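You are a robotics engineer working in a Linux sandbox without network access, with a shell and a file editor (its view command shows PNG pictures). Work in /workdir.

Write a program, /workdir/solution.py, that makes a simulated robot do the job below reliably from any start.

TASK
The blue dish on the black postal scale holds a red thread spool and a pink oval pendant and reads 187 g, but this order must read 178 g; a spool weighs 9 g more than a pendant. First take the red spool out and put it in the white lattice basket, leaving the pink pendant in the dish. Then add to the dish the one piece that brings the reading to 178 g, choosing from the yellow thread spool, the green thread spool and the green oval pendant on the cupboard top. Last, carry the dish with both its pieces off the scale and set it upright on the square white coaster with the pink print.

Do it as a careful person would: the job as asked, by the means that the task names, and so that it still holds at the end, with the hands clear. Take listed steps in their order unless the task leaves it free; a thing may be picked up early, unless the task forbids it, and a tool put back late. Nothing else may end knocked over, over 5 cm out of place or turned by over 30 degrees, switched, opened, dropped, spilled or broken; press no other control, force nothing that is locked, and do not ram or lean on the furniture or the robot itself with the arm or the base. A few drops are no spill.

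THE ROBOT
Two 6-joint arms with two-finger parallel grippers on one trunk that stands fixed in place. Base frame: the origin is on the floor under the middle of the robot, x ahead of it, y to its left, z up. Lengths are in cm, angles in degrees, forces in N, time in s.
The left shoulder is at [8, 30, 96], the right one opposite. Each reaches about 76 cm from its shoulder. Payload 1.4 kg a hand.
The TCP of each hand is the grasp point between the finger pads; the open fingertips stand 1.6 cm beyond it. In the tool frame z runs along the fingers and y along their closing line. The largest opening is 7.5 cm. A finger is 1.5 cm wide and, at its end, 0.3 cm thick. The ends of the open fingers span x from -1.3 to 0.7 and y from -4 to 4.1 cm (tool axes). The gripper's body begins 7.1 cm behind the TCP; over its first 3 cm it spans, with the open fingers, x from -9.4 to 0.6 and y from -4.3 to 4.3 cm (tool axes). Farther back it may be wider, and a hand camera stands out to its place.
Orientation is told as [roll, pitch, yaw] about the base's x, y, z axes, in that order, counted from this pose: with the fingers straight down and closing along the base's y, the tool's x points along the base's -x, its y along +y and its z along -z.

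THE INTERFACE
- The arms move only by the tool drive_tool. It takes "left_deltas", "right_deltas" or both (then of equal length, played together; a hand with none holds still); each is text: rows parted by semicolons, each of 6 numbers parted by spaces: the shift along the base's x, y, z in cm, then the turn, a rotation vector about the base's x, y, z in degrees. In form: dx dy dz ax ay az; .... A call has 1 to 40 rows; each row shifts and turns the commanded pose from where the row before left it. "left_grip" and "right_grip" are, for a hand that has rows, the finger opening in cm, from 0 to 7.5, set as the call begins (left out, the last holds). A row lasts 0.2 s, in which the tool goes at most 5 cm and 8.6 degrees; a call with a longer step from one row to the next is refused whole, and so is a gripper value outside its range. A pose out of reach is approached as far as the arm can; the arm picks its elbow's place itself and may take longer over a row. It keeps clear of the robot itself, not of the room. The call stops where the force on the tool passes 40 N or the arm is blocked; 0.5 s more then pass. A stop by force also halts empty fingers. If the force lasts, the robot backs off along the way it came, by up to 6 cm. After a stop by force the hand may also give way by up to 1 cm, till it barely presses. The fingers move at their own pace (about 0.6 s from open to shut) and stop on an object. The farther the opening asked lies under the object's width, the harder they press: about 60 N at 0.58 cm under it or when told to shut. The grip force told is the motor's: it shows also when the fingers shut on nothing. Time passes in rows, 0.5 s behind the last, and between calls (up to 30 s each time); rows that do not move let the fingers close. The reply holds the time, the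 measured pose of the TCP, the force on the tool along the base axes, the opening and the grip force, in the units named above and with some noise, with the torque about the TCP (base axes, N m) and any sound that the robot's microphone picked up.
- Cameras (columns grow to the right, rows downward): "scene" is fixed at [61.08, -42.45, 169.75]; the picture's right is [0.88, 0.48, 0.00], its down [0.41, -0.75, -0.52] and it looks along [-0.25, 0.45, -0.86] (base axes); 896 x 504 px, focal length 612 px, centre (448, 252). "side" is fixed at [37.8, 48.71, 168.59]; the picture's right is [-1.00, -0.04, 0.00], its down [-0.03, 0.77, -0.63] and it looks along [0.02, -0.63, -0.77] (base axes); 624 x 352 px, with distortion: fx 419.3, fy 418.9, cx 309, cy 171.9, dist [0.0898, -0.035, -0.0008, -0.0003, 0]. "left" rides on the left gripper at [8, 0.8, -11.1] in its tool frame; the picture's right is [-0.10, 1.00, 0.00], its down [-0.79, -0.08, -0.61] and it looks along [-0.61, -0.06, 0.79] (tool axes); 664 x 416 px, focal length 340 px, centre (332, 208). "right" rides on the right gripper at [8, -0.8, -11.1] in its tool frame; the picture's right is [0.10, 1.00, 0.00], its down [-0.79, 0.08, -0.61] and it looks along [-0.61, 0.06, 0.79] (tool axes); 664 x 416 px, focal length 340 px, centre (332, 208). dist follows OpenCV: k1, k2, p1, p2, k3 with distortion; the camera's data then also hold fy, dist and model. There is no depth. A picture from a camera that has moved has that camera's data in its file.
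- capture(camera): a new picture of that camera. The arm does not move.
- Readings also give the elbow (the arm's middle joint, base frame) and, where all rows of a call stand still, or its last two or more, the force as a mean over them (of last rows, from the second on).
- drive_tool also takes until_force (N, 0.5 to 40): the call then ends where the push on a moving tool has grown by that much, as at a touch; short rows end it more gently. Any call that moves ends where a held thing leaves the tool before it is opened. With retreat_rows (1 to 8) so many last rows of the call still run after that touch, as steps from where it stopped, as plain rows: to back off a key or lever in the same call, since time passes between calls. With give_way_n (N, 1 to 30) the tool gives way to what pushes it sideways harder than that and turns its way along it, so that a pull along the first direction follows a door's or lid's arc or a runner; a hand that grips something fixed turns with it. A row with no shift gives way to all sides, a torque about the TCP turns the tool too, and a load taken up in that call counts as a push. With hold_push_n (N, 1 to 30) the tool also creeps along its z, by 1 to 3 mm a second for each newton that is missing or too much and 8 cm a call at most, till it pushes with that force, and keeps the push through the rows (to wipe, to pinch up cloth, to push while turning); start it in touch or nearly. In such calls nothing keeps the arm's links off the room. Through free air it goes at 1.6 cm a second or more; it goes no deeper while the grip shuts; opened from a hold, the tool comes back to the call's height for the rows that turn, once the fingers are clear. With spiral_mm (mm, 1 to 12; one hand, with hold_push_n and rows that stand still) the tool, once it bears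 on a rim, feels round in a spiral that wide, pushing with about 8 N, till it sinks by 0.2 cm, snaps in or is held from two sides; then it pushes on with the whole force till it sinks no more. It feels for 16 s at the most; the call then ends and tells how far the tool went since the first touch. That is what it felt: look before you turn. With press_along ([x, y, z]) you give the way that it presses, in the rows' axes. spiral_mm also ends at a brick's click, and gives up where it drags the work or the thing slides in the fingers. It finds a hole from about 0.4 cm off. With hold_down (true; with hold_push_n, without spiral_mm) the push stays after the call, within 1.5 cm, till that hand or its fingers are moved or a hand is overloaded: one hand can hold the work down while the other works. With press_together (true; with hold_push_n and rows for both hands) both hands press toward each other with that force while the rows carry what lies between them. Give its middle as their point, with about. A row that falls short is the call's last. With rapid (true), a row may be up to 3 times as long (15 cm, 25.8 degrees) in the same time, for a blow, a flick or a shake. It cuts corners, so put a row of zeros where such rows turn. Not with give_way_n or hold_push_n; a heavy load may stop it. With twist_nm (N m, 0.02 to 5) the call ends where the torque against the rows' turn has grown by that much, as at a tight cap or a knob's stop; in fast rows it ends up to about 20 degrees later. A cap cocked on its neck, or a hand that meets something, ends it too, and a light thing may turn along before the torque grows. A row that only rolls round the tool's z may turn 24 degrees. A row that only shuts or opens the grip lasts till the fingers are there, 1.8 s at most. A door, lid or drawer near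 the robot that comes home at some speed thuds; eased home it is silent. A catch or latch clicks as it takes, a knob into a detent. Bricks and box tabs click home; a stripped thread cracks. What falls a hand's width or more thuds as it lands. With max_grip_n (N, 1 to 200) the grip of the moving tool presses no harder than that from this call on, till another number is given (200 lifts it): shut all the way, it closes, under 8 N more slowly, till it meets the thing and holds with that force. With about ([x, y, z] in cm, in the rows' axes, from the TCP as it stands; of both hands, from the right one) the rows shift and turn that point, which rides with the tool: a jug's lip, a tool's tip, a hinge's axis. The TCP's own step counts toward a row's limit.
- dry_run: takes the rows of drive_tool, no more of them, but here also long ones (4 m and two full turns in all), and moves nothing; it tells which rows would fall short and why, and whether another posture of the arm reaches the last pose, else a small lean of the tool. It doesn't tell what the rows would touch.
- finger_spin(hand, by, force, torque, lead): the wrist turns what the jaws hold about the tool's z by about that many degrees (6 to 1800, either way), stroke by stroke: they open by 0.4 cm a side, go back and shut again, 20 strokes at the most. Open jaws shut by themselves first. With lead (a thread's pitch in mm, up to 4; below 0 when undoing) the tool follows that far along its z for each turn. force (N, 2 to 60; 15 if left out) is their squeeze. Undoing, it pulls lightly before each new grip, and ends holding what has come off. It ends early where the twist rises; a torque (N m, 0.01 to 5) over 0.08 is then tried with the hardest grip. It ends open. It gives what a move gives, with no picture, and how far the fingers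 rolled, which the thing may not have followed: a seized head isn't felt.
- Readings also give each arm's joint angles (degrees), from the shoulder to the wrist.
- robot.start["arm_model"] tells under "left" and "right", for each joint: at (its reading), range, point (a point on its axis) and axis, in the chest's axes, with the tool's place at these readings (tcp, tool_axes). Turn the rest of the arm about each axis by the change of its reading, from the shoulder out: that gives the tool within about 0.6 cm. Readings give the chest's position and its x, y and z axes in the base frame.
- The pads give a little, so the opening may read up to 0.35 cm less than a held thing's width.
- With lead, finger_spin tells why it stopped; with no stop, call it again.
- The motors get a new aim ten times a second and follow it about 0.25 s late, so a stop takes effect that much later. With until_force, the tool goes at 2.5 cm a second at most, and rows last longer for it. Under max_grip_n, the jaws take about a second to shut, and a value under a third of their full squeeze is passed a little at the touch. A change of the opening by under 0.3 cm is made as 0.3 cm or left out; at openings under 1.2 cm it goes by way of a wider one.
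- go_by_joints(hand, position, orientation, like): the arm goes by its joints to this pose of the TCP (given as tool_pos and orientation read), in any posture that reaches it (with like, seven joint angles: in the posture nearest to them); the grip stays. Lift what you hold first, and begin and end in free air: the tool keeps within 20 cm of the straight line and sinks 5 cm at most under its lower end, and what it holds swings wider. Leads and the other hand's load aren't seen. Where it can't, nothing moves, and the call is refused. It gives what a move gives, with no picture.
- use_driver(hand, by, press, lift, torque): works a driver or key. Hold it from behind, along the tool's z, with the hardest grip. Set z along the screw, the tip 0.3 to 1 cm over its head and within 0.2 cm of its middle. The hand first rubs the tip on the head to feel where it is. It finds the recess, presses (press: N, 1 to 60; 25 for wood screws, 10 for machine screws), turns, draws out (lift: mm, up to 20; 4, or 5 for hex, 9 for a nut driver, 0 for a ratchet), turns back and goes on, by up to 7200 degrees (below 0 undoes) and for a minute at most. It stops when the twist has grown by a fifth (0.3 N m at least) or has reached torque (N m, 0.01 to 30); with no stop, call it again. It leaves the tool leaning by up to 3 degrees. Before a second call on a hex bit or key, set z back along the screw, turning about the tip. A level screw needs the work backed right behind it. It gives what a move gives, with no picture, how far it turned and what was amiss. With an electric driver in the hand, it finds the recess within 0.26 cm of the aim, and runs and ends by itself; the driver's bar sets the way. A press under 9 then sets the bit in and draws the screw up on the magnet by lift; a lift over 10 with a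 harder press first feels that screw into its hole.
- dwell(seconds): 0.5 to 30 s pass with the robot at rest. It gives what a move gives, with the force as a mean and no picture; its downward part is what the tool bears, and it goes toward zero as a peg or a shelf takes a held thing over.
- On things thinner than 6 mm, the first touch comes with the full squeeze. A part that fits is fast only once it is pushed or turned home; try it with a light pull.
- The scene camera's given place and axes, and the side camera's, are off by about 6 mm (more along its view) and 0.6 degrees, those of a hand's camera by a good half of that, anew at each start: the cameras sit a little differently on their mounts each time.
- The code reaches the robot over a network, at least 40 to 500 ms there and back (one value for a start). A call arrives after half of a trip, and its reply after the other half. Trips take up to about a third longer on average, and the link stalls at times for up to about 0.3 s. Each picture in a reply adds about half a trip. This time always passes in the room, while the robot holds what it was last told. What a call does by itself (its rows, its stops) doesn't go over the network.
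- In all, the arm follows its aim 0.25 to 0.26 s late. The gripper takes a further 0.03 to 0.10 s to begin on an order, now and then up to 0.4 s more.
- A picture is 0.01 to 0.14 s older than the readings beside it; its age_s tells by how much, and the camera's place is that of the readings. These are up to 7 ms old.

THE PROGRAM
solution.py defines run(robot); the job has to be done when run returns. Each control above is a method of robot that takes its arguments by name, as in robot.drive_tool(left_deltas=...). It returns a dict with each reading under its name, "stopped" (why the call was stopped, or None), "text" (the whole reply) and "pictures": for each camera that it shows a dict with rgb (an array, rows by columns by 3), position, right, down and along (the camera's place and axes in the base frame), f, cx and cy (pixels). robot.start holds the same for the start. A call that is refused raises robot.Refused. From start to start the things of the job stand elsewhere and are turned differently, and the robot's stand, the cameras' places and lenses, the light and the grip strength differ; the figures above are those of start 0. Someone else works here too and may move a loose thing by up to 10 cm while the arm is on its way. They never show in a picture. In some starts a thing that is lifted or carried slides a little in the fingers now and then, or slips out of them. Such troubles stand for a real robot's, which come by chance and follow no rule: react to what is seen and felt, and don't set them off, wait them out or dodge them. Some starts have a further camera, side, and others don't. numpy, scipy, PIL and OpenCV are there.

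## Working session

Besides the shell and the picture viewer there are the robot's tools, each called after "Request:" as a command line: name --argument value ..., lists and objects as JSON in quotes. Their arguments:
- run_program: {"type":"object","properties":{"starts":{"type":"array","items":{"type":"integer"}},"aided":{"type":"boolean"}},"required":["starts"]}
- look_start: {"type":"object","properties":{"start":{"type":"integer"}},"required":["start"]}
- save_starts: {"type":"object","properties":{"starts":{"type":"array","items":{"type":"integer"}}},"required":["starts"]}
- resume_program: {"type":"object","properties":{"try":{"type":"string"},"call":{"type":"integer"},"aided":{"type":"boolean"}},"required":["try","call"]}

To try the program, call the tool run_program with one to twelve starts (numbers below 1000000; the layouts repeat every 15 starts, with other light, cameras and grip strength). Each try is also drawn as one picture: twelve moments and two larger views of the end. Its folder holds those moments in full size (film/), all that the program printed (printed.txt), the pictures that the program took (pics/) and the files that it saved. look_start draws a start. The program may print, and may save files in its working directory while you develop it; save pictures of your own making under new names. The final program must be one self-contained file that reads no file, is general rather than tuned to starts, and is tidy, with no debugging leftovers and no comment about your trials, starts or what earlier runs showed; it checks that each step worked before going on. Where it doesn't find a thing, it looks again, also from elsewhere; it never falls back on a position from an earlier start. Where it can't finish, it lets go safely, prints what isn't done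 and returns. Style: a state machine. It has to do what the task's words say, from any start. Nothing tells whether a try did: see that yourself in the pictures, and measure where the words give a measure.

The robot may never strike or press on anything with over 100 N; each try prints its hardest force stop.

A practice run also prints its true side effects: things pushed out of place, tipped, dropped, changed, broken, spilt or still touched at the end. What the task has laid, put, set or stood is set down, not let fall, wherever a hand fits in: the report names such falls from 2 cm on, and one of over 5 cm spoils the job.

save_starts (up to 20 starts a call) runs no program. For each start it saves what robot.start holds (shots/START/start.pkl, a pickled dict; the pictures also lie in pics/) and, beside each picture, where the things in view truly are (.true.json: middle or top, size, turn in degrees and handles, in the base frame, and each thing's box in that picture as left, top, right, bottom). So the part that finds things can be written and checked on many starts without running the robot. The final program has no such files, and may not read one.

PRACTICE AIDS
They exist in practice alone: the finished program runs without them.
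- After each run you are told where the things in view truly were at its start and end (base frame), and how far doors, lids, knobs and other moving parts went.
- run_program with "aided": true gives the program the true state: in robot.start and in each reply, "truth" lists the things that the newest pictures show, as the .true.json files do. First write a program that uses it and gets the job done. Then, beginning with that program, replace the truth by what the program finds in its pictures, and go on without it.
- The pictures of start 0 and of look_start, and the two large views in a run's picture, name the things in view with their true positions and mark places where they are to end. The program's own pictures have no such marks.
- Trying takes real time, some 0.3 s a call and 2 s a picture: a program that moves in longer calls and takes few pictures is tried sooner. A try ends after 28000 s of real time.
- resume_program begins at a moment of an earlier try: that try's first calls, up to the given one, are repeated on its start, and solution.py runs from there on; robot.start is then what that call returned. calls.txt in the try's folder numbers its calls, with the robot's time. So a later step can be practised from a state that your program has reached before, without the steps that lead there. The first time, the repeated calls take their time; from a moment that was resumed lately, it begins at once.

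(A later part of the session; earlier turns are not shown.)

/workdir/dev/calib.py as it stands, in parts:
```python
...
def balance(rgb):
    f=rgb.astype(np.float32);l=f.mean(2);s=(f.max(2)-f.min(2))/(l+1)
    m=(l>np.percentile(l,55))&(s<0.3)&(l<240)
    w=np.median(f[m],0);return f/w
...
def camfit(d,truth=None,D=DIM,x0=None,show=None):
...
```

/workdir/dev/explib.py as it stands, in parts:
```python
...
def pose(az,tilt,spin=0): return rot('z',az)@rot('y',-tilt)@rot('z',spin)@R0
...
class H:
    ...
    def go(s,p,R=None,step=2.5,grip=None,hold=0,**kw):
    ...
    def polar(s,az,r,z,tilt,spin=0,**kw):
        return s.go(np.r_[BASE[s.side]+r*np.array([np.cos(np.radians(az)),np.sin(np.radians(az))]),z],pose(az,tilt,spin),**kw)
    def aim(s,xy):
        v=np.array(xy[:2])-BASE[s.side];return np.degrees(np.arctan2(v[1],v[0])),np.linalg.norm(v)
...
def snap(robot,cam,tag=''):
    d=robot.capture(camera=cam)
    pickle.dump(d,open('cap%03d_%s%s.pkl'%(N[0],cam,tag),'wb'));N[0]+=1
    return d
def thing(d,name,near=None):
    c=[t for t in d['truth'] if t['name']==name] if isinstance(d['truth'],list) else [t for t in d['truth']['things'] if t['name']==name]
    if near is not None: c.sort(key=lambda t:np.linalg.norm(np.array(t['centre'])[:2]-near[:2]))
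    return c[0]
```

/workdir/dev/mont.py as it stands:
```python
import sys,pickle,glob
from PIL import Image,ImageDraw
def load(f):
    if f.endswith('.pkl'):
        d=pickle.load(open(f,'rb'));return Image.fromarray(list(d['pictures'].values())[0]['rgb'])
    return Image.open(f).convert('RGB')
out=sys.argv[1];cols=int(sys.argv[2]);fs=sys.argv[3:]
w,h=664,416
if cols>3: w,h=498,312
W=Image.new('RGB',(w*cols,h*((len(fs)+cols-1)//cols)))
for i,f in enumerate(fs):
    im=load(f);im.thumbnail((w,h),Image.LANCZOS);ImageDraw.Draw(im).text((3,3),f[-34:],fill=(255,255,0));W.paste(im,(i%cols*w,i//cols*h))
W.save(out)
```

View /workdir/pics/b.png

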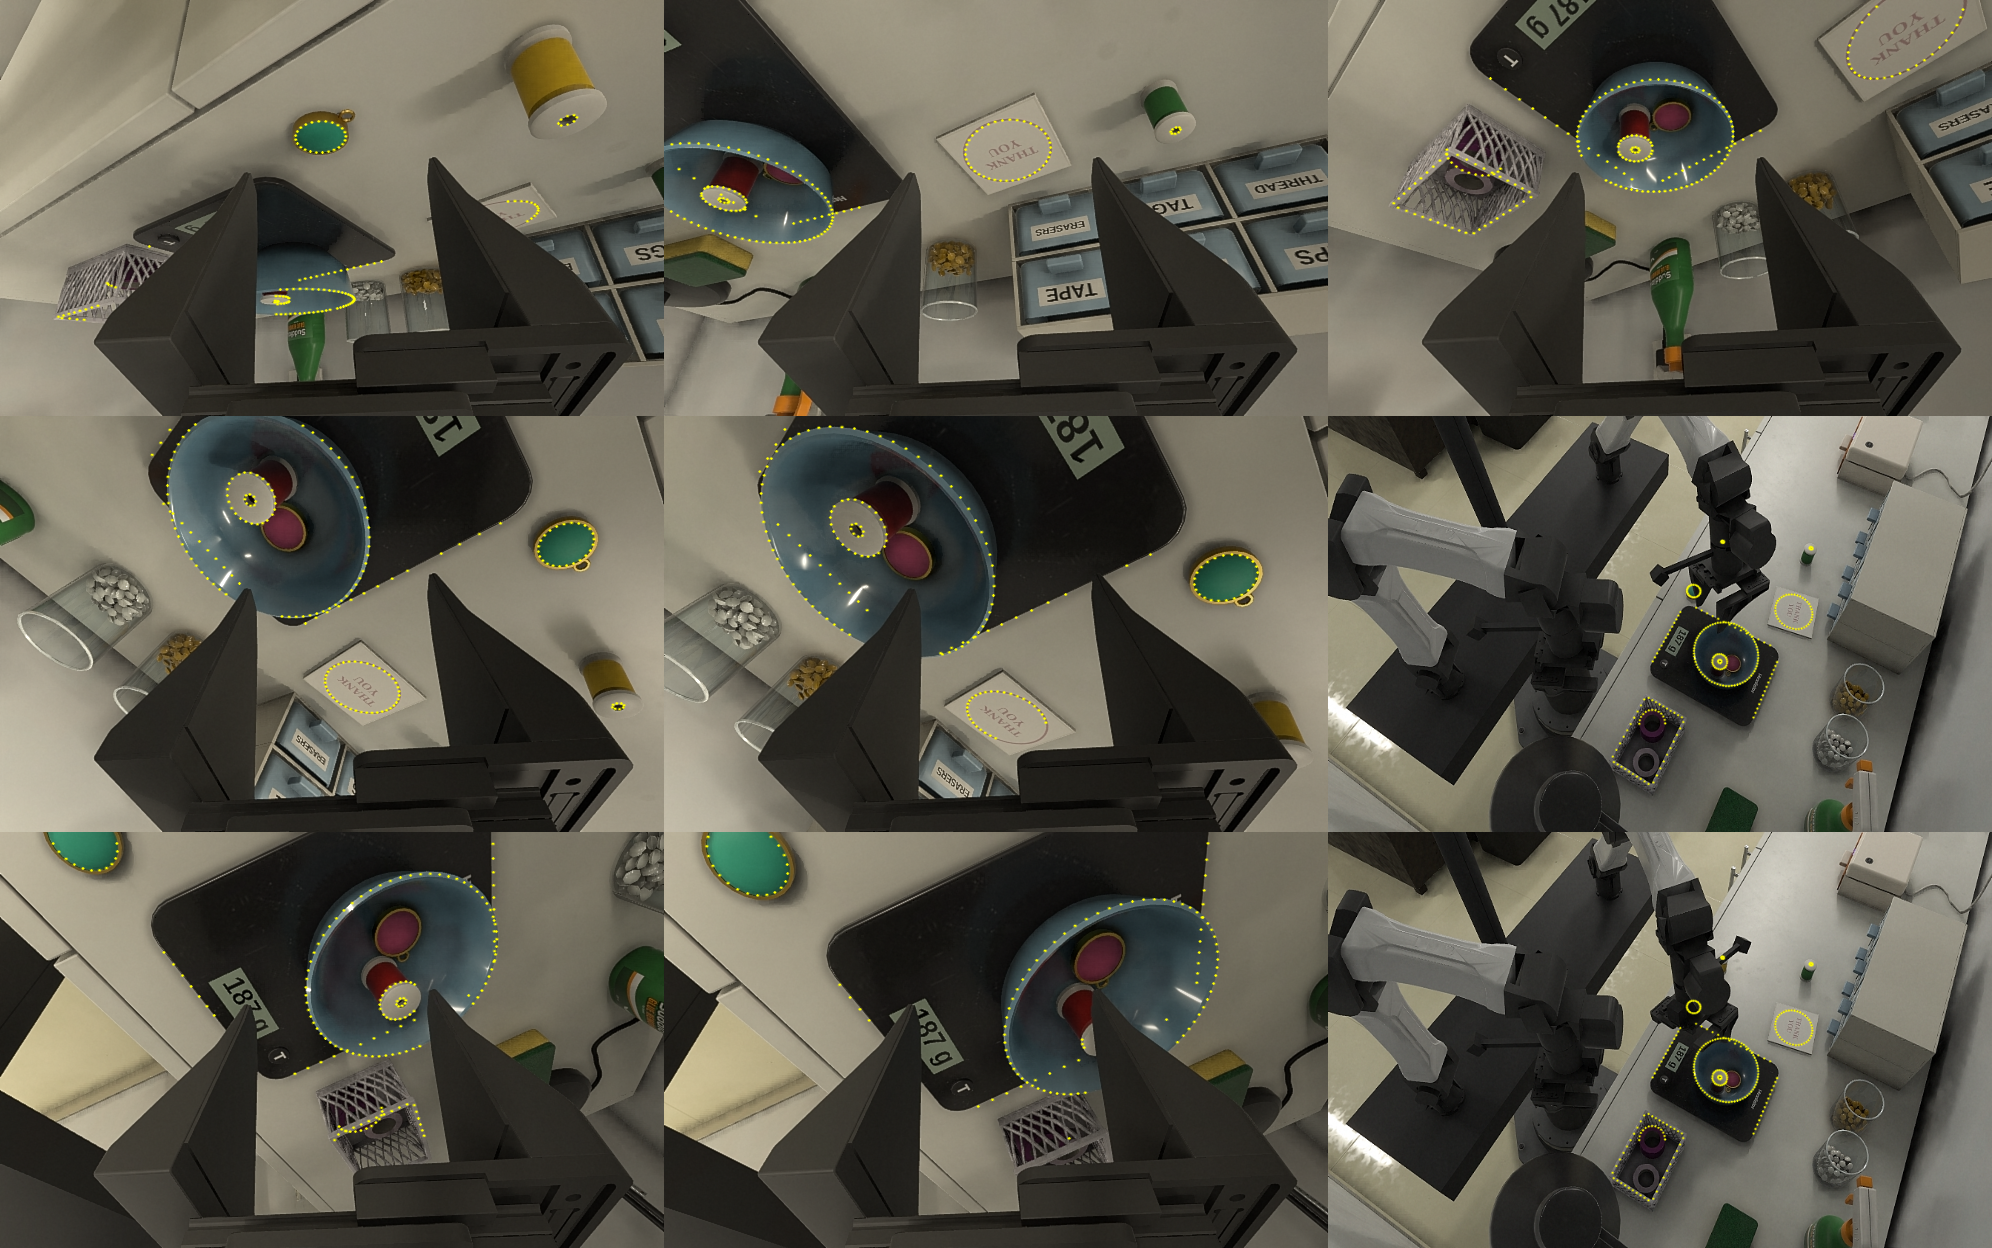

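```bash
cd /workdir; cat dev/explib.py > solution.py; cat >> solution.py <<'E'
def run(robot):
    st=robot.start
    L,R=H(robot,'left'),H(robot,'right')
    dish=np.array(thing(st,'blue bead dish')['centre'])
    R.go([26,-30,90])
    R.polar(25,24,96,5)
    L.go(L.cp+[0,0,10])
    az,r=R.aim(dish)
    R.polar(az,r-16,98,50)
    R.polar(az,r-14,90.5,50,hold=2);snap(robot,'right')
    R.polar(az,r-18,90.5,50,hold=2);snap(robot,'right')
    R.polar(az,r-16,100,50)
    R.polar(45,36,101,50)
    L.go([42,6,98],pose(-45,10),hold=2);snap(robot,'right')
    L.go([42,6,98],pose(-45,10),grip=0,hold=5);snap(robot,'right');snap(robot,'left')
    L.go([42,6,98],pose(-45,10),grip=3,hold=5);snap(robot,'left')
    d=L.go([41,5,96],pose(45,0),grip=7.5,hold=2);snap(robot,'right');print(d['text'])
    L.go([41,5,96],pose(45,0),grip=3,hold=4);snap(robot,'right');snap(robot,'scene')
    d=L.go([41,5,96],pose(-45,0),grip=3,hold=0);print(d['text'])
    R.polar(25,22,98,5)
    L.polar(-33,50,100,20,90)
    d=L.polar(-33,50,100,20,0);print(d['text'])
    d=L.go(L.cp,hold=3);print(d['text'])
    d=robot.dry_run(left_deltas='30 0 0 0 0 0');print(d)
E
python3 - <<'E'
import cv2,numpy as np,os
rows=[]
for side,boxes in (('left',[(235,150),(415,140)]),('right',[(235,140),(410,150)])):
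  for x,y in boxes:
    rows.append(np.hstack([cv2.resize(cv2.imread(f'shots/{s}/pics/000_{side}.png')[y:y+50,x:x+36],None,fx=4,fy=4,interpolation=cv2.INTER_CUBIC) for s in [0,1,2,3,4,5,6,7,9,10,11,12]]))
cv2.imwrite('pics/a.png',np.vstack(rows))
E
```

```text
(no output)
```

Request:
run_program --starts '[0]' --aided true

```text
start 0: the program ran to its end; ended at 38 s after 28 calls; force stops 0; side effects: none; picture: runs/003_start0/film.png
truly, at the start (base frame, cm): thread spool middle [52.2, -2.8, 89.3], turned -94.0 degrees; white basket middle [47.0, -21.0, 88.0], turned -90.0 degrees; green resin pendant middle [39.7, 12.0, 85.4], turned 100.0 degrees; blue bead dish middle [52.6, -1.0, 89.3], turned -90.0 degrees; pink inked coaster middle [60.9, 17.8, 85.2], turned -80.0 degrees; thread spool middle [41.0, 23.0, 87.1], turned -90.0 degrees; pink paper tape middle [47.8, -23.5, 86.0], turned -141.0 degrees; thread spool middle [59.0, 31.0, 87.1], turned -90.0 degrees; purple paper tape middle [45.8, -17.7, 86.8], turned -141.0 degrees; postal scale tare button middle [42.2, -6.5, 86.9], slid to -0.0 (shut 0.0, open 0.2); postal scale middle [50.8, -1.0, 85.9], turned -90.0 degrees; pink resin pendant middle [54.1, -0.7, 87.6], turned -87.0 degrees; sponge middle [65.0, -25.0, 86.6]; desk lamp middle [58.9, -39.0, 107.8], turned -90.0 degrees; tags drawer middle [76.2, 31.0, 87.4], slid to 0.0 (shut 0.0, open 11.0); charms drawer middle [76.2, 31.0, 94.3], slid to 0.0 (shut 0.0, open 11.0)
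truly, at the end (base frame, cm): thread spool middle [52.2, -2.8, 89.3], turned -94.0 degrees; white basket middle [47.0, -21.0, 88.0], turned -90.0 degrees; green resin pendant middle [39.7, 12.0, 85.4], turned 100.0 degrees; blue bead dish middle [52.6, -1.0, 89.3], turned -90.0 degrees; pink inked coaster middle [60.9, 17.8, 85.2], turned -80.0 degrees; postal scale middle [50.8, -1.0, 85.9], turned -90.0 degrees; pink resin pendant middle [54.1, -0.7, 87.6], turned -87.0 degrees; postal scale tare button middle [42.2, -6.5, 86.9], slid to -0.0 (shut 0.0, open 0.2); thread spool middle [41.0, 23.0, 87.1], turned -90.0 degrees; purple paper tape middle [45.8, -17.7, 86.8], turned -141.0 degrees; pink paper tape middle [47.8, -23.5, 86.0], turned -141.0 degrees; thread spool middle [59.0, 31.0, 87.1], turned -90.0 degrees; gold bead pot middle [76.8, 5.0, 89.4], turned -90.0 degrees; white bead pot middle [76.8, -5.0, 89.4], turned -90.0 degrees; tape drawer middle [76.2, 20.7, 94.3], slid to 0.0 (shut 0.0, open 11.0); erasers drawer middle [76.2, 20.7, 87.4], slid to 0.0 (shut 0.0, open 11.0)
truly, parts that move: postal scale tare button slides from 0 (shut) to 2 (open) mm: -0 at the start, -0 to -0 on the way, -0 at the end; tags drawer slides from 0 (shut) to 110 (open) mm: 0 at the start, 0 to 0 on the way, 0 at the end; charms drawer slides from 0 (shut) to 110 (open) mm: 0 at the start, 0 to 0 on the way, 0 at the end; erasers drawer slides from 0 (shut) to 110 (open) mm: 0 at the start, 0 to 0 on the way, 0 at the end; tape drawer slides from 0 (shut) to 110 (open) mm: 0 at the start, 0 to 0 on the way, 0 at the end; resin lamp start key slides from 0 (shut) to 2 (open) mm: -0 at the start, -0 to -0 on the way, -0 at the end
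uld fall short': 'row 1 (row 1: joint 4 at its end (1 is at the shoulder); short by 28.0 cm and 0.0 degrees; no clear posture reaches the last pose from here)', 'truth': [{'name': 'thread spool', 'centre': [52.2, -2.8, 89.3], 'size': [2.8, 2.8, 4.3], 'yaw': -94.0, 'tilt': 0, 'foot_top_z': [87.2, 91.5]}, {'name': 'white basket', 'centre': [47.0, -21.0, 88.0], 'size': [12.5, 8.5, 6.0], 'yaw': -90.0, 'tilt': 0, 'foot_top_z': [85.0, 91.0]}, {'name': 'green resin pendant', 'centre': [39.7, 12.0, 85.4], 'size': [4.5, 3.4, 0.9], 'yaw': 100.0, 'tilt': 0, 'foot_top_z': [84.9, 85.8]}, {'name': 'blue bead dish', 'centre': [52.6, -1.0, 89.3], 'size': [12.4, 12.1, 5.1], 'yaw': -90.0, 'tilt': 0, 'foot_top_z': [86.8, 91.9]}, {'name': 'pink inked coaster', 'centre': [60.9, 17.8, 85.2], 'size': [9.5, 9.5, 0.4], 'yaw': -80.0, 'tilt': 0, 'foot_top_z': [85.0, 85.4]}, {'name': 'postal scale', 'centre': [50.8, -1.0, 85.9], 'size': [17.0, 22.0, 1.8], 'yaw': -90.0, 'tilt': 0, 'foot_top_z': [85.0, 86.8]}, {'name': 'pink resin pendant', 'centre': [54.1, -0.7, 87.6], 'size': [4.5, 3.4, 0.9], 'yaw': -87.0, 'tilt': 0, 'foot_top_z': [87.1, 88.0]}, {'name': 'postal scale tare button', 'centre': [42.2, -6.5, 86.9], 'handles': [[42.2, -6.5, 87.1]], 'moves': 'slides', 'axis': [0.0, 0.0, -1.0], 'now': -0.0, 'shut_open': [0.0, 0.2]}, {'name': 'thread spool', 'centre': [41.0, 23.0, 87.1], 'size': [2.8, 2.8, 4.3], 'yaw': -90.0, 'tilt': 0, 'foot_top_z': [85.0, 89.3]}, {'name': 'purple paper tape', 'centre': [45.8, -17.7, 86.8], 'size': [4.8, 4.8, 3.0], 'yaw': -141.0, 'tilt': 0, 'foot_top_z': [85.3, 88.3]}, {'name': 'pink paper tape', 'centre': [47.8, -23.5, 86.0], 'size': [4.8, 4.8, 1.5], 'yaw': -141.0, 'tilt': 0, 'foot_top_z': [85.3, 86.8]}, {'name': 'thread spool', 'centre': [59.0, 31.0, 87.1], 'size': [2.8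, 2.8, 4.3], 'yaw': -90.0, 'tilt': 0, 'foot_top_z': [85.0, 89.3]}, {'name': 'gold bead pot', 'centre': [76.8, 5.0, 89.4], 'size': [7.0, 7.0, 8.8], 'yaw': -90.0, 'tilt': 0, 'foot_top_z': [85.0, 93.8]}, {'name': 'white bead pot', 'centre': [76.8, -5.0, 89.4], 'size': [7.0, 7.0, 8.8], 'yaw': -90.0, 'tilt': 0, 'foot_top_z': [85.0, 93.8]}, {'name': 'tape drawer', 'centre': [76.2, 20.7, 94.3], 'handles': [[68.0, 20.7, 94.0]], 'moves': 'slides', 'axis': [-1.0, 0.0, 0.0], 'now': 0.0, 'shut_open': [0.0, 11.0]}, {'name': 'erasers drawer', 'centre': [76.2, 20.7, 87.4], 'handles': [[68.0, 20.7, 87.1]], 'moves': 'slides', 'axis': [-1.0, 0.0, 0.0], 'now': 0.0, 'shut_open': [0.0, 11.0]}], 'pictures': {}}
```

View /workdir/pics/a.png

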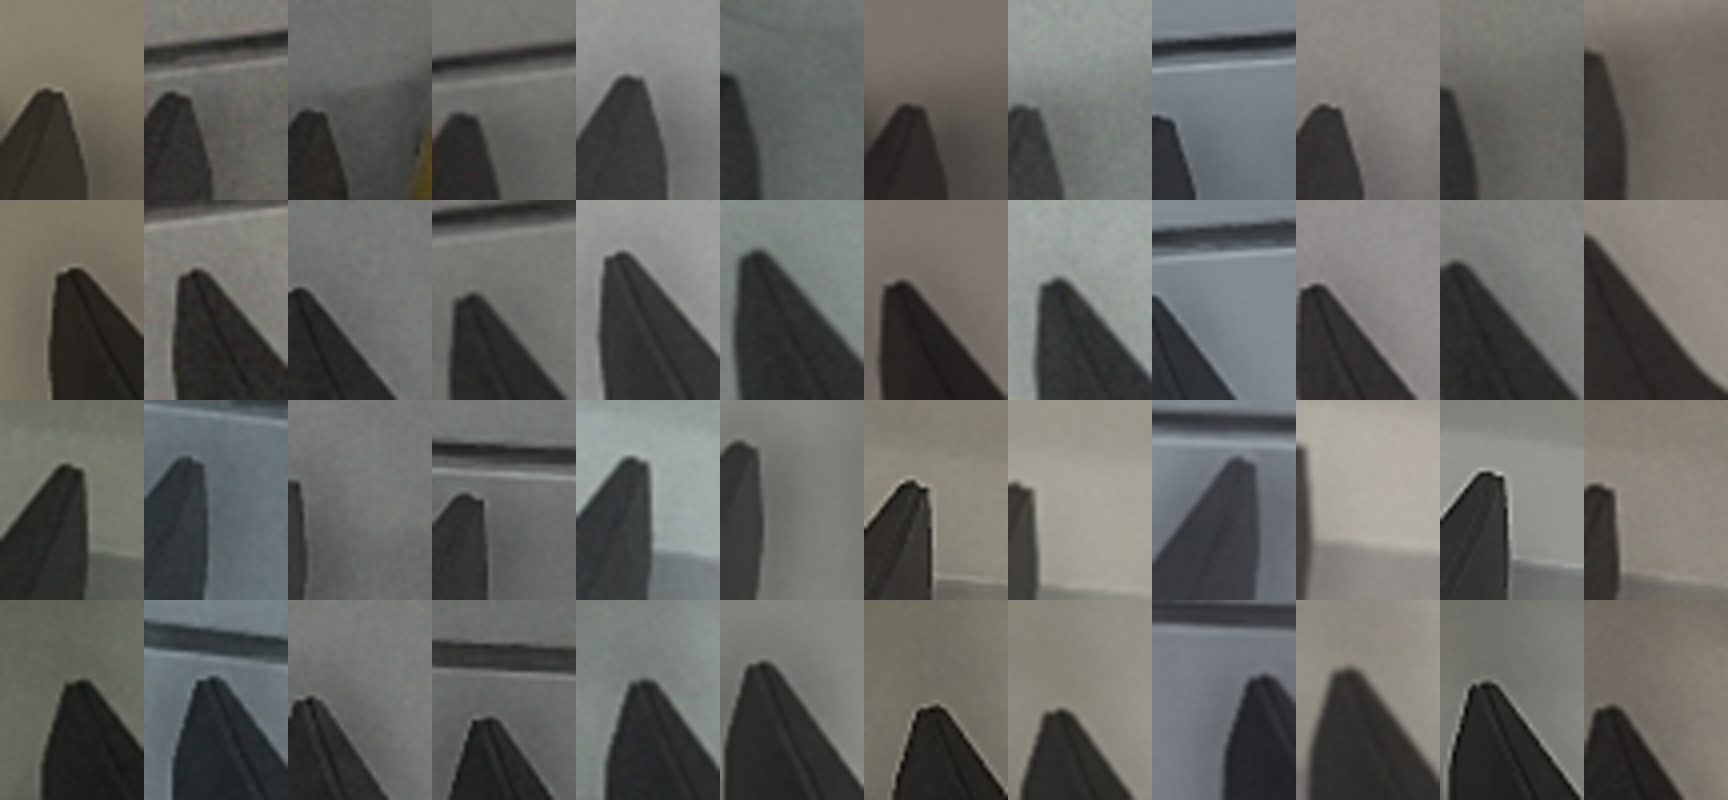

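```bash
cd /workdir; grep -v -E "^(right_|left_|chest|clock)" runs/003_start0/printed.txt | cut -c1-200;  python3 dev/mont.py pics/a.png 3 runs/003_start0/cap*.pkl
```

```text
right t 1.0 cmd [ 26. -30.  90.] err [ 0.2   0.08 -0.09] [ 0.  -0.1 -0.1] F [4.0, 1.2, -1.0] w 7.49 0.0 None []
right t 2.5 cmd [ 27.75 -19.86  96.  ] err [-0.14 -0.06 -0.17] [ 0.4  0.2 -0.7] F [-3.1, -2.6, -1.5] w 7.49 0.1 None []
left t 3.9 cmd [39.9  30.07 98.63] err [-0.09  0.08 -0.34] [0.  0.5 0. ] F [-1.5, 0.1, -2.7] w 7.49 0.0 None []
right t 6.1 cmd [39.02 -9.45 98.  ] err [ 0.02 -0.18  0.  ] [ 0.2  0.4 -0.4] F [3.3, 2.6, 2.4] w 7.49 0.0 None []
right t 7.8 cmd [40.71 -8.4  90.5 ] err [ 0.05 -0.1   0.4 ] [ 0.4 -0.1 -0.4] F [0.7, 0.2, 1.7] w 7.49 0.2 None []
right t 9.3 cmd [ 37.32 -10.51  90.5 ] err [ 0.1  -0.1  -0.08] [ 0.   0.5 -0.5] F [3.1, 2.8, 0.0] w 7.49 0.1 None []
right t 10.7 cmd [ 39.02  -9.45 100.  ] err [-0.01 -0.14 -0.67] [-0.2  0.8 -0.3] F [0.9, 1.1, -3.6] w 7.49 0.1 None []
right t 12.1 cmd [ 31.46  -4.54 101.  ] err [0.27 0.04 0.17] [ 0.3 -0.2 -0.1] F [4.8, 2.6, 2.3] w 7.49 0.1 None []
left t 15.0 cmd [42.  6. 98.] err [0.01 0.18 0.26] [-0.1 -0.6  0.6] F [-5.4, 4.3, -3.7] w 7.49 0.1 None []
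left t 17.3 cmd [42.  6. 98.] err [0.   0.19 0.24] [-0.1 -0.5  0.6] F [-5.6, 3.7, -3.3] w 0.0 34.3 None []
left t 19.4 cmd [42.  6. 98.] err [0.02 0.19 0.2 ] [ 0.1 -0.3  0.6] F [-6.3, 4.0, -2.9] w 3.0 0.1 None []
left t 23.6 cmd [41.  5. 96.] err [ 0.08 -0.06 -0.38] [ 0.6  0.3 -0.3] F [9.3, -5.1, 2.0] w 7.46 0.1 None []
left joints allow a turn about the tool's z of: [10.0, -40.0]
left t 25.7 cmd [41.  5. 96.] err [ 0.07 -0.05 -0.39] [ 0.6  0.3 -0.3] F [4.0, -3.5, 0.7] w 2.98 0.1 None []
left t 27.4 cmd [41.  5. 96.] err [ 0.91 -0.12  0.12] [-3.  -1.7 68.1] F [-6.0, 4.1, -4.1] w 2.98 0.0 None []
left hand out of reach, approached as far as the arm can: row 5 (row 5: joint 4 at its end (1 is at the shoulder); short by 0.2 cm and 6.0 degrees)
left joints allow a turn about the tool's z of: [0.0, -60.0]
right t 29.8 cmd [ 25.94 -20.7   98.  ] err [-0.27 -0.06  0.2 ] [ 0.2 -0.  -0.1] F [-3.2, -1.3, -3.5] w 7.49 0.0 None []
left t 32.9 cmd [ 47.93   2.77 100.  ] err [-2.21  0.98 -1.9 ] [-6.6 13.6 30.9] F [4.7, -2.4, 1.6] w 2.98 0.0 None []
left t 36.7 cmd [ 47.93   2.77 100.  ] err [-2.27  1.07 -1.27] [-3.3  4.7 34.5] F [-9.7, 7.7, -5.3] w 2.98 0.0 None []
left joints allow a turn about the tool's z of: [160.0, -80.0]
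left t 38.0 cmd [ 47.93   2.77 100.  ] err [-2.22  1.03 -1.18] [-3.5  4.5 34.6] F [-6.0, 4.9, -3.2] w 2.98 0.1 None []
left joints allow a turn about the tool's z of: [160.0, -80.0]
{'stopped': None, 'text': 'left hand would fall short: row 1 (row 1: joint 4 at its end (1 is at the shoulder); short by 28.0 cm and 0.0 degrees; no clear posture reaches the last pose from here)', 'l
```

View /workdir/pics/a.png

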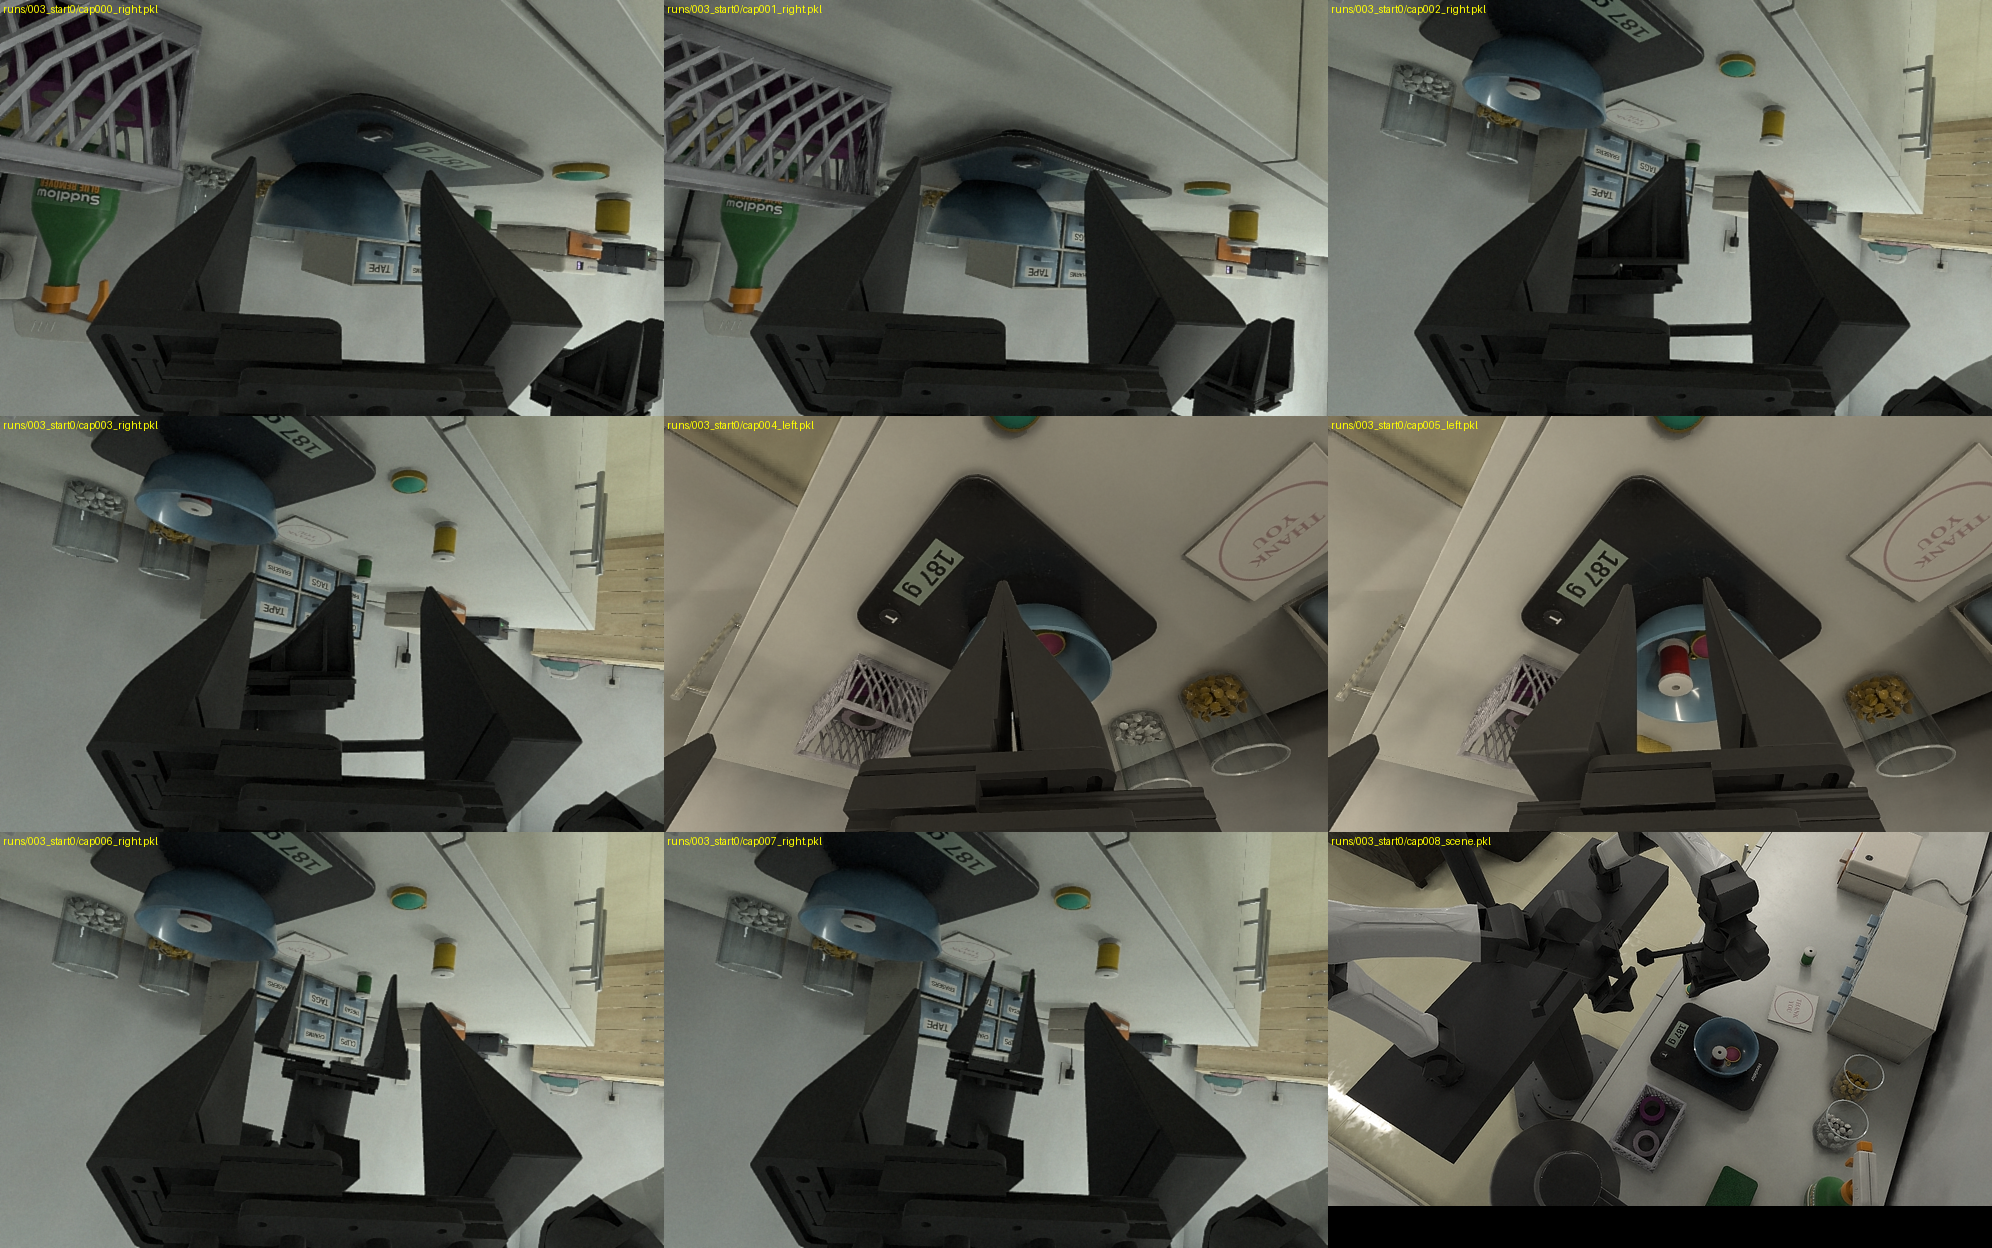

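```bash
cd /workdir; python3 - <<'E'
import sys;sys.path.insert(0,'dev')
from calib import *
from explib import pose
def L(f): return pickle.load(open('runs/003_start0/'+f,'rb'))
truth={}
for f in glob.glob('runs/00[23]_start0/cap*.pkl'):
    for t in pickle.load(open(f,'rb'))['truth']: truth[t['name'],tuple(t['centre'])]=t
truth=list(truth.values())
def rectify(d,o,u,v,ur,vr,s,x):
    c=list(d['pictures'].values())[0];A=np.array([c['right'],c['down'],c['along']])
    U,V=np.meshgrid(np.arange(ur[0],ur[1],1/s),np.arange(vr[1],vr[0],-1/s))
    P=o+U[...,None]*u+V[...,None]*v
    q=(P-c['position']-x[:3])@Rot.from_rotvec(np.radians(x[3:])).as_matrix()@A.T
    im=cv2.remap(c['rgb'],(c['cx']-.5+c['f']*q[...,0]/q[...,2]).astype('f'),(c['cy']-.5+c['f']*q[...,1]/q[...,2]).astype('f'),cv2.INTER_CUBIC)
    im=(255*(im/255.)**.6).astype(np.uint8)
    for a in range(int(ur[0]),int(ur[1])+1):
        for b in range(int(vr[0]),int(vr[1])+1): cv2.circle(im,(int((a-ur[0])*s),int((vr[1]-b)*s)),3 if a==0 or b==0 else 1,(255,0,0),-1)
    return im
d=L('cap000_right.pkl');x=camfit(d,truth,x0=np.array([.5,-.45,.6,-3.8,.8,1.3]))[0];print(x)
c=d['pictures']['right'];w=np.array([52.6,-1,0])-c['position']*[1,1,0];w/=np.linalg.norm(w)
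a=rectify(d,np.array([52.6,-1,86.8]),np.array([w[1],-w[0],0]),np.array([0,0,1.]),(-8,8),(-3,9),40,x)
d=L('cap003_right.pkl');x=camfit(d,truth)[0];print(x)
R=pose(-45,10);b=rectify(d,np.array([42.3,6.6,97.3]),R[:,0],R[:,2],(-11,5),(-9,3),40,x)
d=L('cap006_right.pkl');R=pose(45,0);e=rectify(d,np.array([41.3,5.6,94.7]),R[:,1],R[:,2],(-8,8),(-9,3),40,x)
cv2.imwrite('pics/a.png',np.hstack([a,b,e])[:,:,::-1])
# lamp shade by carving
import os,json
g=np.mgrid[34:62:.5,-52:-26:.5,108:134:.5].reshape(3,-1).T;keep=np.zeros(len(g));n=np.zeros(len(g))
for s in os.listdir('shots'):
    st=pickle.load(open(f'shots/{s}/start.pkl','rb'));T=json.load(open(f'shots/{s}/pics/000_scene.true.json'))['things']
    off=np.array([t for t in T if t['name']=='postal scale'][0]['centre'])-[50.8,-1,85.9]
    c=st['pictures']['scene'];A=np.array([c['right'],c['down'],c['along']]);q=(g+off-c['position'])@A.T
    u=(c['cx']+c['f']*q[:,0]/q[:,2]).astype(int);v=(c['cy']+c['f']*q[:,1]/q[:,2]).astype(int);ok=(u>=0)&(u<896)&(v>=0)&(v<504)
    l=balance(c['rgb']).mean(2);dark=cv2.morphologyEx((l<.55).astype(np.uint8),cv2.MORPH_CLOSE,np.ones((7,7)))
    n+=ok;keep[ok]+=dark[v[ok],u[ok]]
G=g[(keep>=n-2)&(n>=8)]
for z in np.arange(108,134,1.):
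    k=G[G[:,2]==z]
    if len(k): print(z,len(k),k.min(0)[:2],k.max(0)[:2])
E
```

```text
[-0.8678849  -0.18709184  0.72384818 -4.29789938  1.14941523 -1.32303038]
[ 0.73941617 -1.02285858  0.42777253 -3.83488782 -0.05725712  0.08586922]
108.0 31 [ 36. -52.] [ 48.5 -26.5]
109.0 29 [ 41. -52.] [ 49.  -26.5]
110.0 89 [ 37. -52.] [ 49.5 -28. ]
111.0 160 [ 34. -52.] [ 50.  -26.5]
112.0 215 [ 34.5 -52. ] [ 50.5 -26.5]
113.0 292 [ 35.5 -52. ] [ 50.5 -26.5]
114.0 356 [ 36.5 -52. ] [ 51.  -26.5]
115.0 440 [ 42. -52.] [ 51.5 -36.5]
116.0 512 [ 41.5 -52. ] [ 61.5 -34.5]
117.0 574 [ 41. -52.] [ 61.5 -32.5]
118.0 607 [ 41.5 -52. ] [ 61.5 -31.5]
119.0 613 [ 41. -52.] [ 61.5 -30.5]
120.0 590 [ 41.5 -52. ] [ 61.5 -29.5]
121.0 597 [ 42. -52.] [ 60. -29.]
122.0 575 [ 42.5 -52. ] [ 55.5 -27. ]
123.0 521 [ 43.5 -52. ] [ 55.5 -27.5]
124.0 432 [ 44. -50.] [ 54.5 -27. ]
125.0 372 [ 44.5 -45. ] [ 54.  -27.5]
126.0 316 [ 45.5 -44.5] [ 53.5 -27.5]
127.0 269 [ 46.5 -44. ] [ 53. -27.]
128.0 215 [ 47.  -43.5] [ 53.  -29.5]
129.0 187 [ 40. -43.] [ 53.  -28.5]
130.0 175 [ 39.5 -41.5] [ 53.5 -31.5]
131.0 161 [ 39.5 -41. ] [ 54. -32.]
132.0 103 [ 39.5 -38.5] [ 55.  -31.5]
133.0 38 [ 40. -36.] [ 57.  -26.5]
```

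View /workdir/pics/a.png

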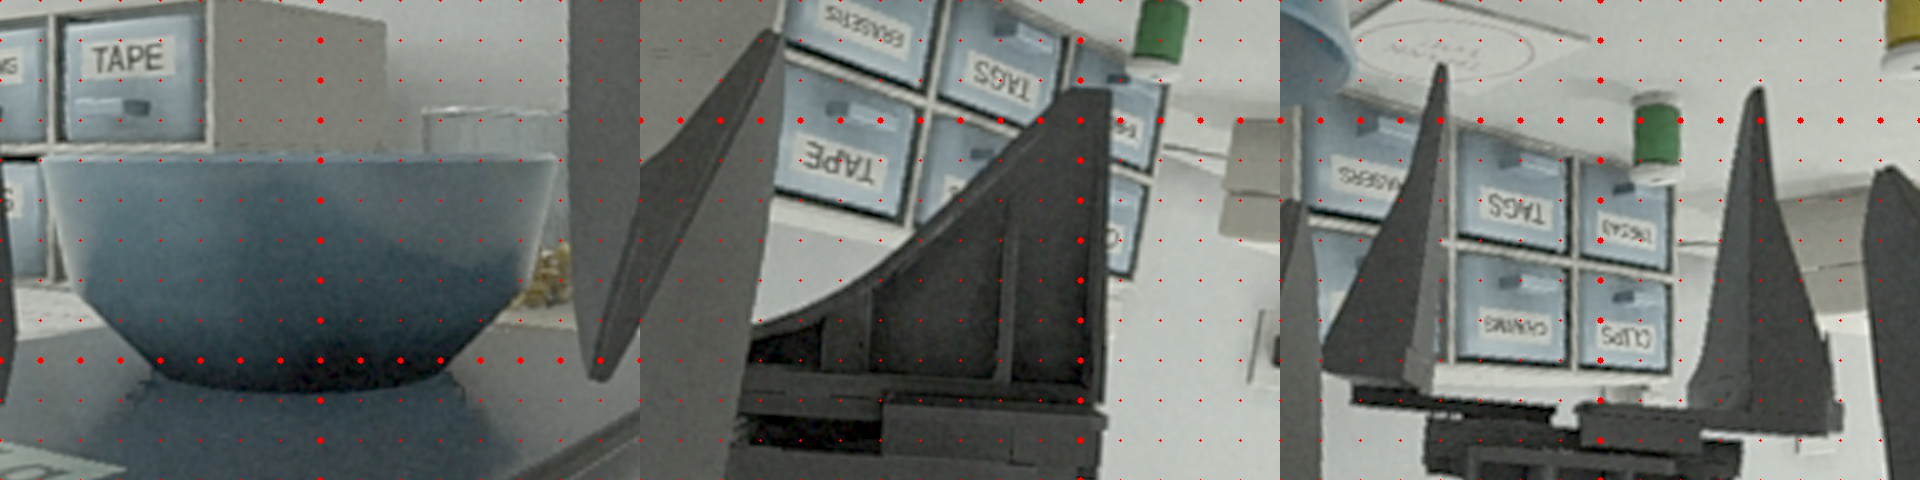

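```bash
cd /workdir
python3 - <<'E'
import sys;sys.path.insert(0,'dev')
from calib import *
import os,json
import collections
S=collections.defaultdict(list)
for s in sorted(int(x) for x in os.listdir('shots')):
  st=pickle.load(open(f'shots/{s}/start.pkl','rb'))
  for cam in st['pictures']:
    T=json.load(open(f'shots/{s}/pics/000_{cam}.true.json'))['things']
    c=st['pictures'][cam];f=cv2.GaussianBlur(balance(c['rgb']),(0,0),.7);hsv=cv2.cvtColor(f,cv2.COLOR_RGB2HSV)
    if cam in('left','right'): continue
    for t in T:
        n=t['name']
        if n=='thread spool': n+=' red' if t['centre'][2]>89 else ' yel' if t['centre'][0]<50 else ' green'
        win={'thread spool red':(345,15),'thread spool yel':(30,70),'thread spool green':(90,180),'green resin pendant':(110,200),'pink resin pendant':(300,346),'blue bead dish':(180,240),'purple paper tape':(270,340),'pink paper tape':(270,360),'sponge':(90,180)}.get(n)
        if not win: continue
        l,tp,r,b=t['box'];h=hsv[tp:b,l:r].reshape(-1,3)
        m=((h[:,0]-win[0])%360<(win[1]-win[0])%360)&(h[:,1]*h[:,2]>(.05 if 'tape' in n else .08))
        if m.sum()>8:
            h=h[m];h[:,0]=(h[:,0]-win[0])%360+win[0];S[n].append(np.r_[np.median(h,0),np.median(h[:,1]*h[:,2]),m.sum()])
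np.set_printoptions(precision=2,suppress=True)
for n,v in S.items():
    v=np.array(v);print(n,len(v));print('  ',np.percentile(v,[0,10,50,90,100],axis=0).T.round(2).tolist())
E
```

```text
Traceback (most recent call last):
  File "<stdin>", line 17, in <module>
KeyError: 'box'
```

```bash
cd /workdir; cat > dev/col.py <<'E'
import sys;sys.path.insert(0,'dev')
from calib import *
import os,json
import collections
S=collections.defaultdict(list)
for s in sorted(int(x) for x in os.listdir('shots')):
  st=pickle.load(open(f'shots/{s}/start.pkl','rb'))
  for cam in st['pictures']:
    T=json.load(open(f'shots/{s}/pics/000_{cam}.true.json'))['things']
    c=st['pictures'][cam];f=cv2.GaussianBlur(balance(c['rgb']),(0,0),.7);hsv=cv2.cvtColor(f,cv2.COLOR_RGB2HSV)
    if cam in('left','right'): continue
    for t in T:
        n=t['name']
        if n=='thread spool': n+=' red' if t['centre'][2]>89 else ' yel' if t['centre'][0]<50 else ' green'
        win={'thread spool red':(345,15),'thread spool yel':(30,70),'thread spool green':(90,180),'green resin pendant':(110,200),'pink resin pendant':(300,346),'blue bead dish':(180,240),'purple paper tape':(270,340),'pink paper tape':(270,360),'sponge':(90,180)}.get(n)
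        if not win or 'box' not in t: continue
        l,tp,r,b=t['box'];h=hsv[max(tp,0):b,max(l,0):r].reshape(-1,3)
        m=((h[:,0]-win[0])%360<(win[1]-win[0])%360)&(h[:,1]*h[:,2]>(.05 if 'tape' in n else .08))
        if m.sum()>8:
            h=h[m];h[:,0]=(h[:,0]-win[0])%360+win[0];S[n].append(np.r_[np.median(h,0),np.median(h[:,1]*h[:,2]),m.sum()])
np.set_printoptions(precision=2,suppress=True)
for n,v in S.items():
    v=np.array(v);print(n,len(v));print('  ',np.percentile(v,[0,10,50,90,100],axis=0).T.round(2).tolist())
E
python3 dev/col.py; python3 dev/mont.py pics/a.png 4 shots/{1,2,3,4,5,7,9,10,11,12,13,19}/pics/000_side.png
```

```text
green resin pendant 37
   [[155.6, 158.97, 166.16, 171.09, 172.7], [0.37, 0.46, 0.51, 0.6, 0.63], [0.51, 0.52, 0.6, 0.68, 0.69], [0.19, 0.25, 0.31, 0.36, 0.4], [52.0, 100.0, 171.0, 244.4, 272.0]]
blue bead dish 38
   [[206.6, 207.02, 210.35, 213.45, 216.07], [0.29, 0.32, 0.35, 0.39, 0.39], [0.39, 0.41, 0.46, 0.55, 0.62], [0.13, 0.15, 0.17, 0.18, 0.2], [362.0, 1459.3, 2213.0, 4477.2, 5129.0]]
thread spool yel 21
   [[42.8, 45.08, 46.25, 47.33, 47.64], [0.19, 0.43, 0.5, 0.62, 0.63], [0.38, 0.48, 0.56, 0.76, 0.99], [0.16, 0.22, 0.29, 0.34, 0.4], [14.0, 90.0, 134.0, 234.0, 257.0]]
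thread spool green 23
   [[116.69, 123.71, 127.41, 131.84, 138.68], [0.23, 0.3, 0.4, 0.43, 0.46], [0.27, 0.29, 0.34, 0.58, 0.65], [0.11, 0.11, 0.13, 0.2, 0.22], [28.0, 51.0, 71.0, 189.2, 224.0]]
purple paper tape 36
   [[277.69, 290.31, 296.48, 301.97, 310.52], [0.11, 0.19, 0.38, 0.5, 0.51], [0.27, 0.29, 0.32, 0.39, 0.49], [0.06, 0.07, 0.11, 0.13, 0.14], [51.0, 93.5, 207.0, 882.0, 1047.0]]
pink resin pendant 37
   [[329.66, 331.15, 334.48, 337.26, 341.27], [0.29, 0.38, 0.53, 0.55, 0.57], [0.33, 0.39, 0.45, 0.52, 0.56], [0.12, 0.17, 0.23, 0.28, 0.3], [21.0, 33.2, 107.0, 218.4, 268.0]]
sponge 38
   [[128.29, 133.91, 137.3, 140.77, 145.46], [0.32, 0.34, 0.41, 0.47, 0.5], [0.27, 0.28, 0.3, 0.33, 0.34], [0.09, 0.11, 0.12, 0.14, 0.15], [101.0, 531.4, 886.5, 1507.0, 2520.0]]
thread spool red 30
   [[349.87, 352.68, 356.74, 358.65, 359.3], [0.41, 0.44, 0.58, 0.7, 0.76], [0.17, 0.23, 0.32, 0.37, 0.42], [0.09, 0.1, 0.17, 0.22, 0.26], [12.0, 26.5, 91.5, 170.3, 195.0]]
pink paper tape 33
   [[271.71, 272.38, 281.72, 293.47, 304.18], [0.1, 0.11, 0.13, 0.3, 0.43], [0.27, 0.32, 0.49, 0.59, 0.61], [0.06, 0.06, 0.07, 0.1, 0.11], [12.0, 23.2, 84.0, 233.6, 409.0]]
```

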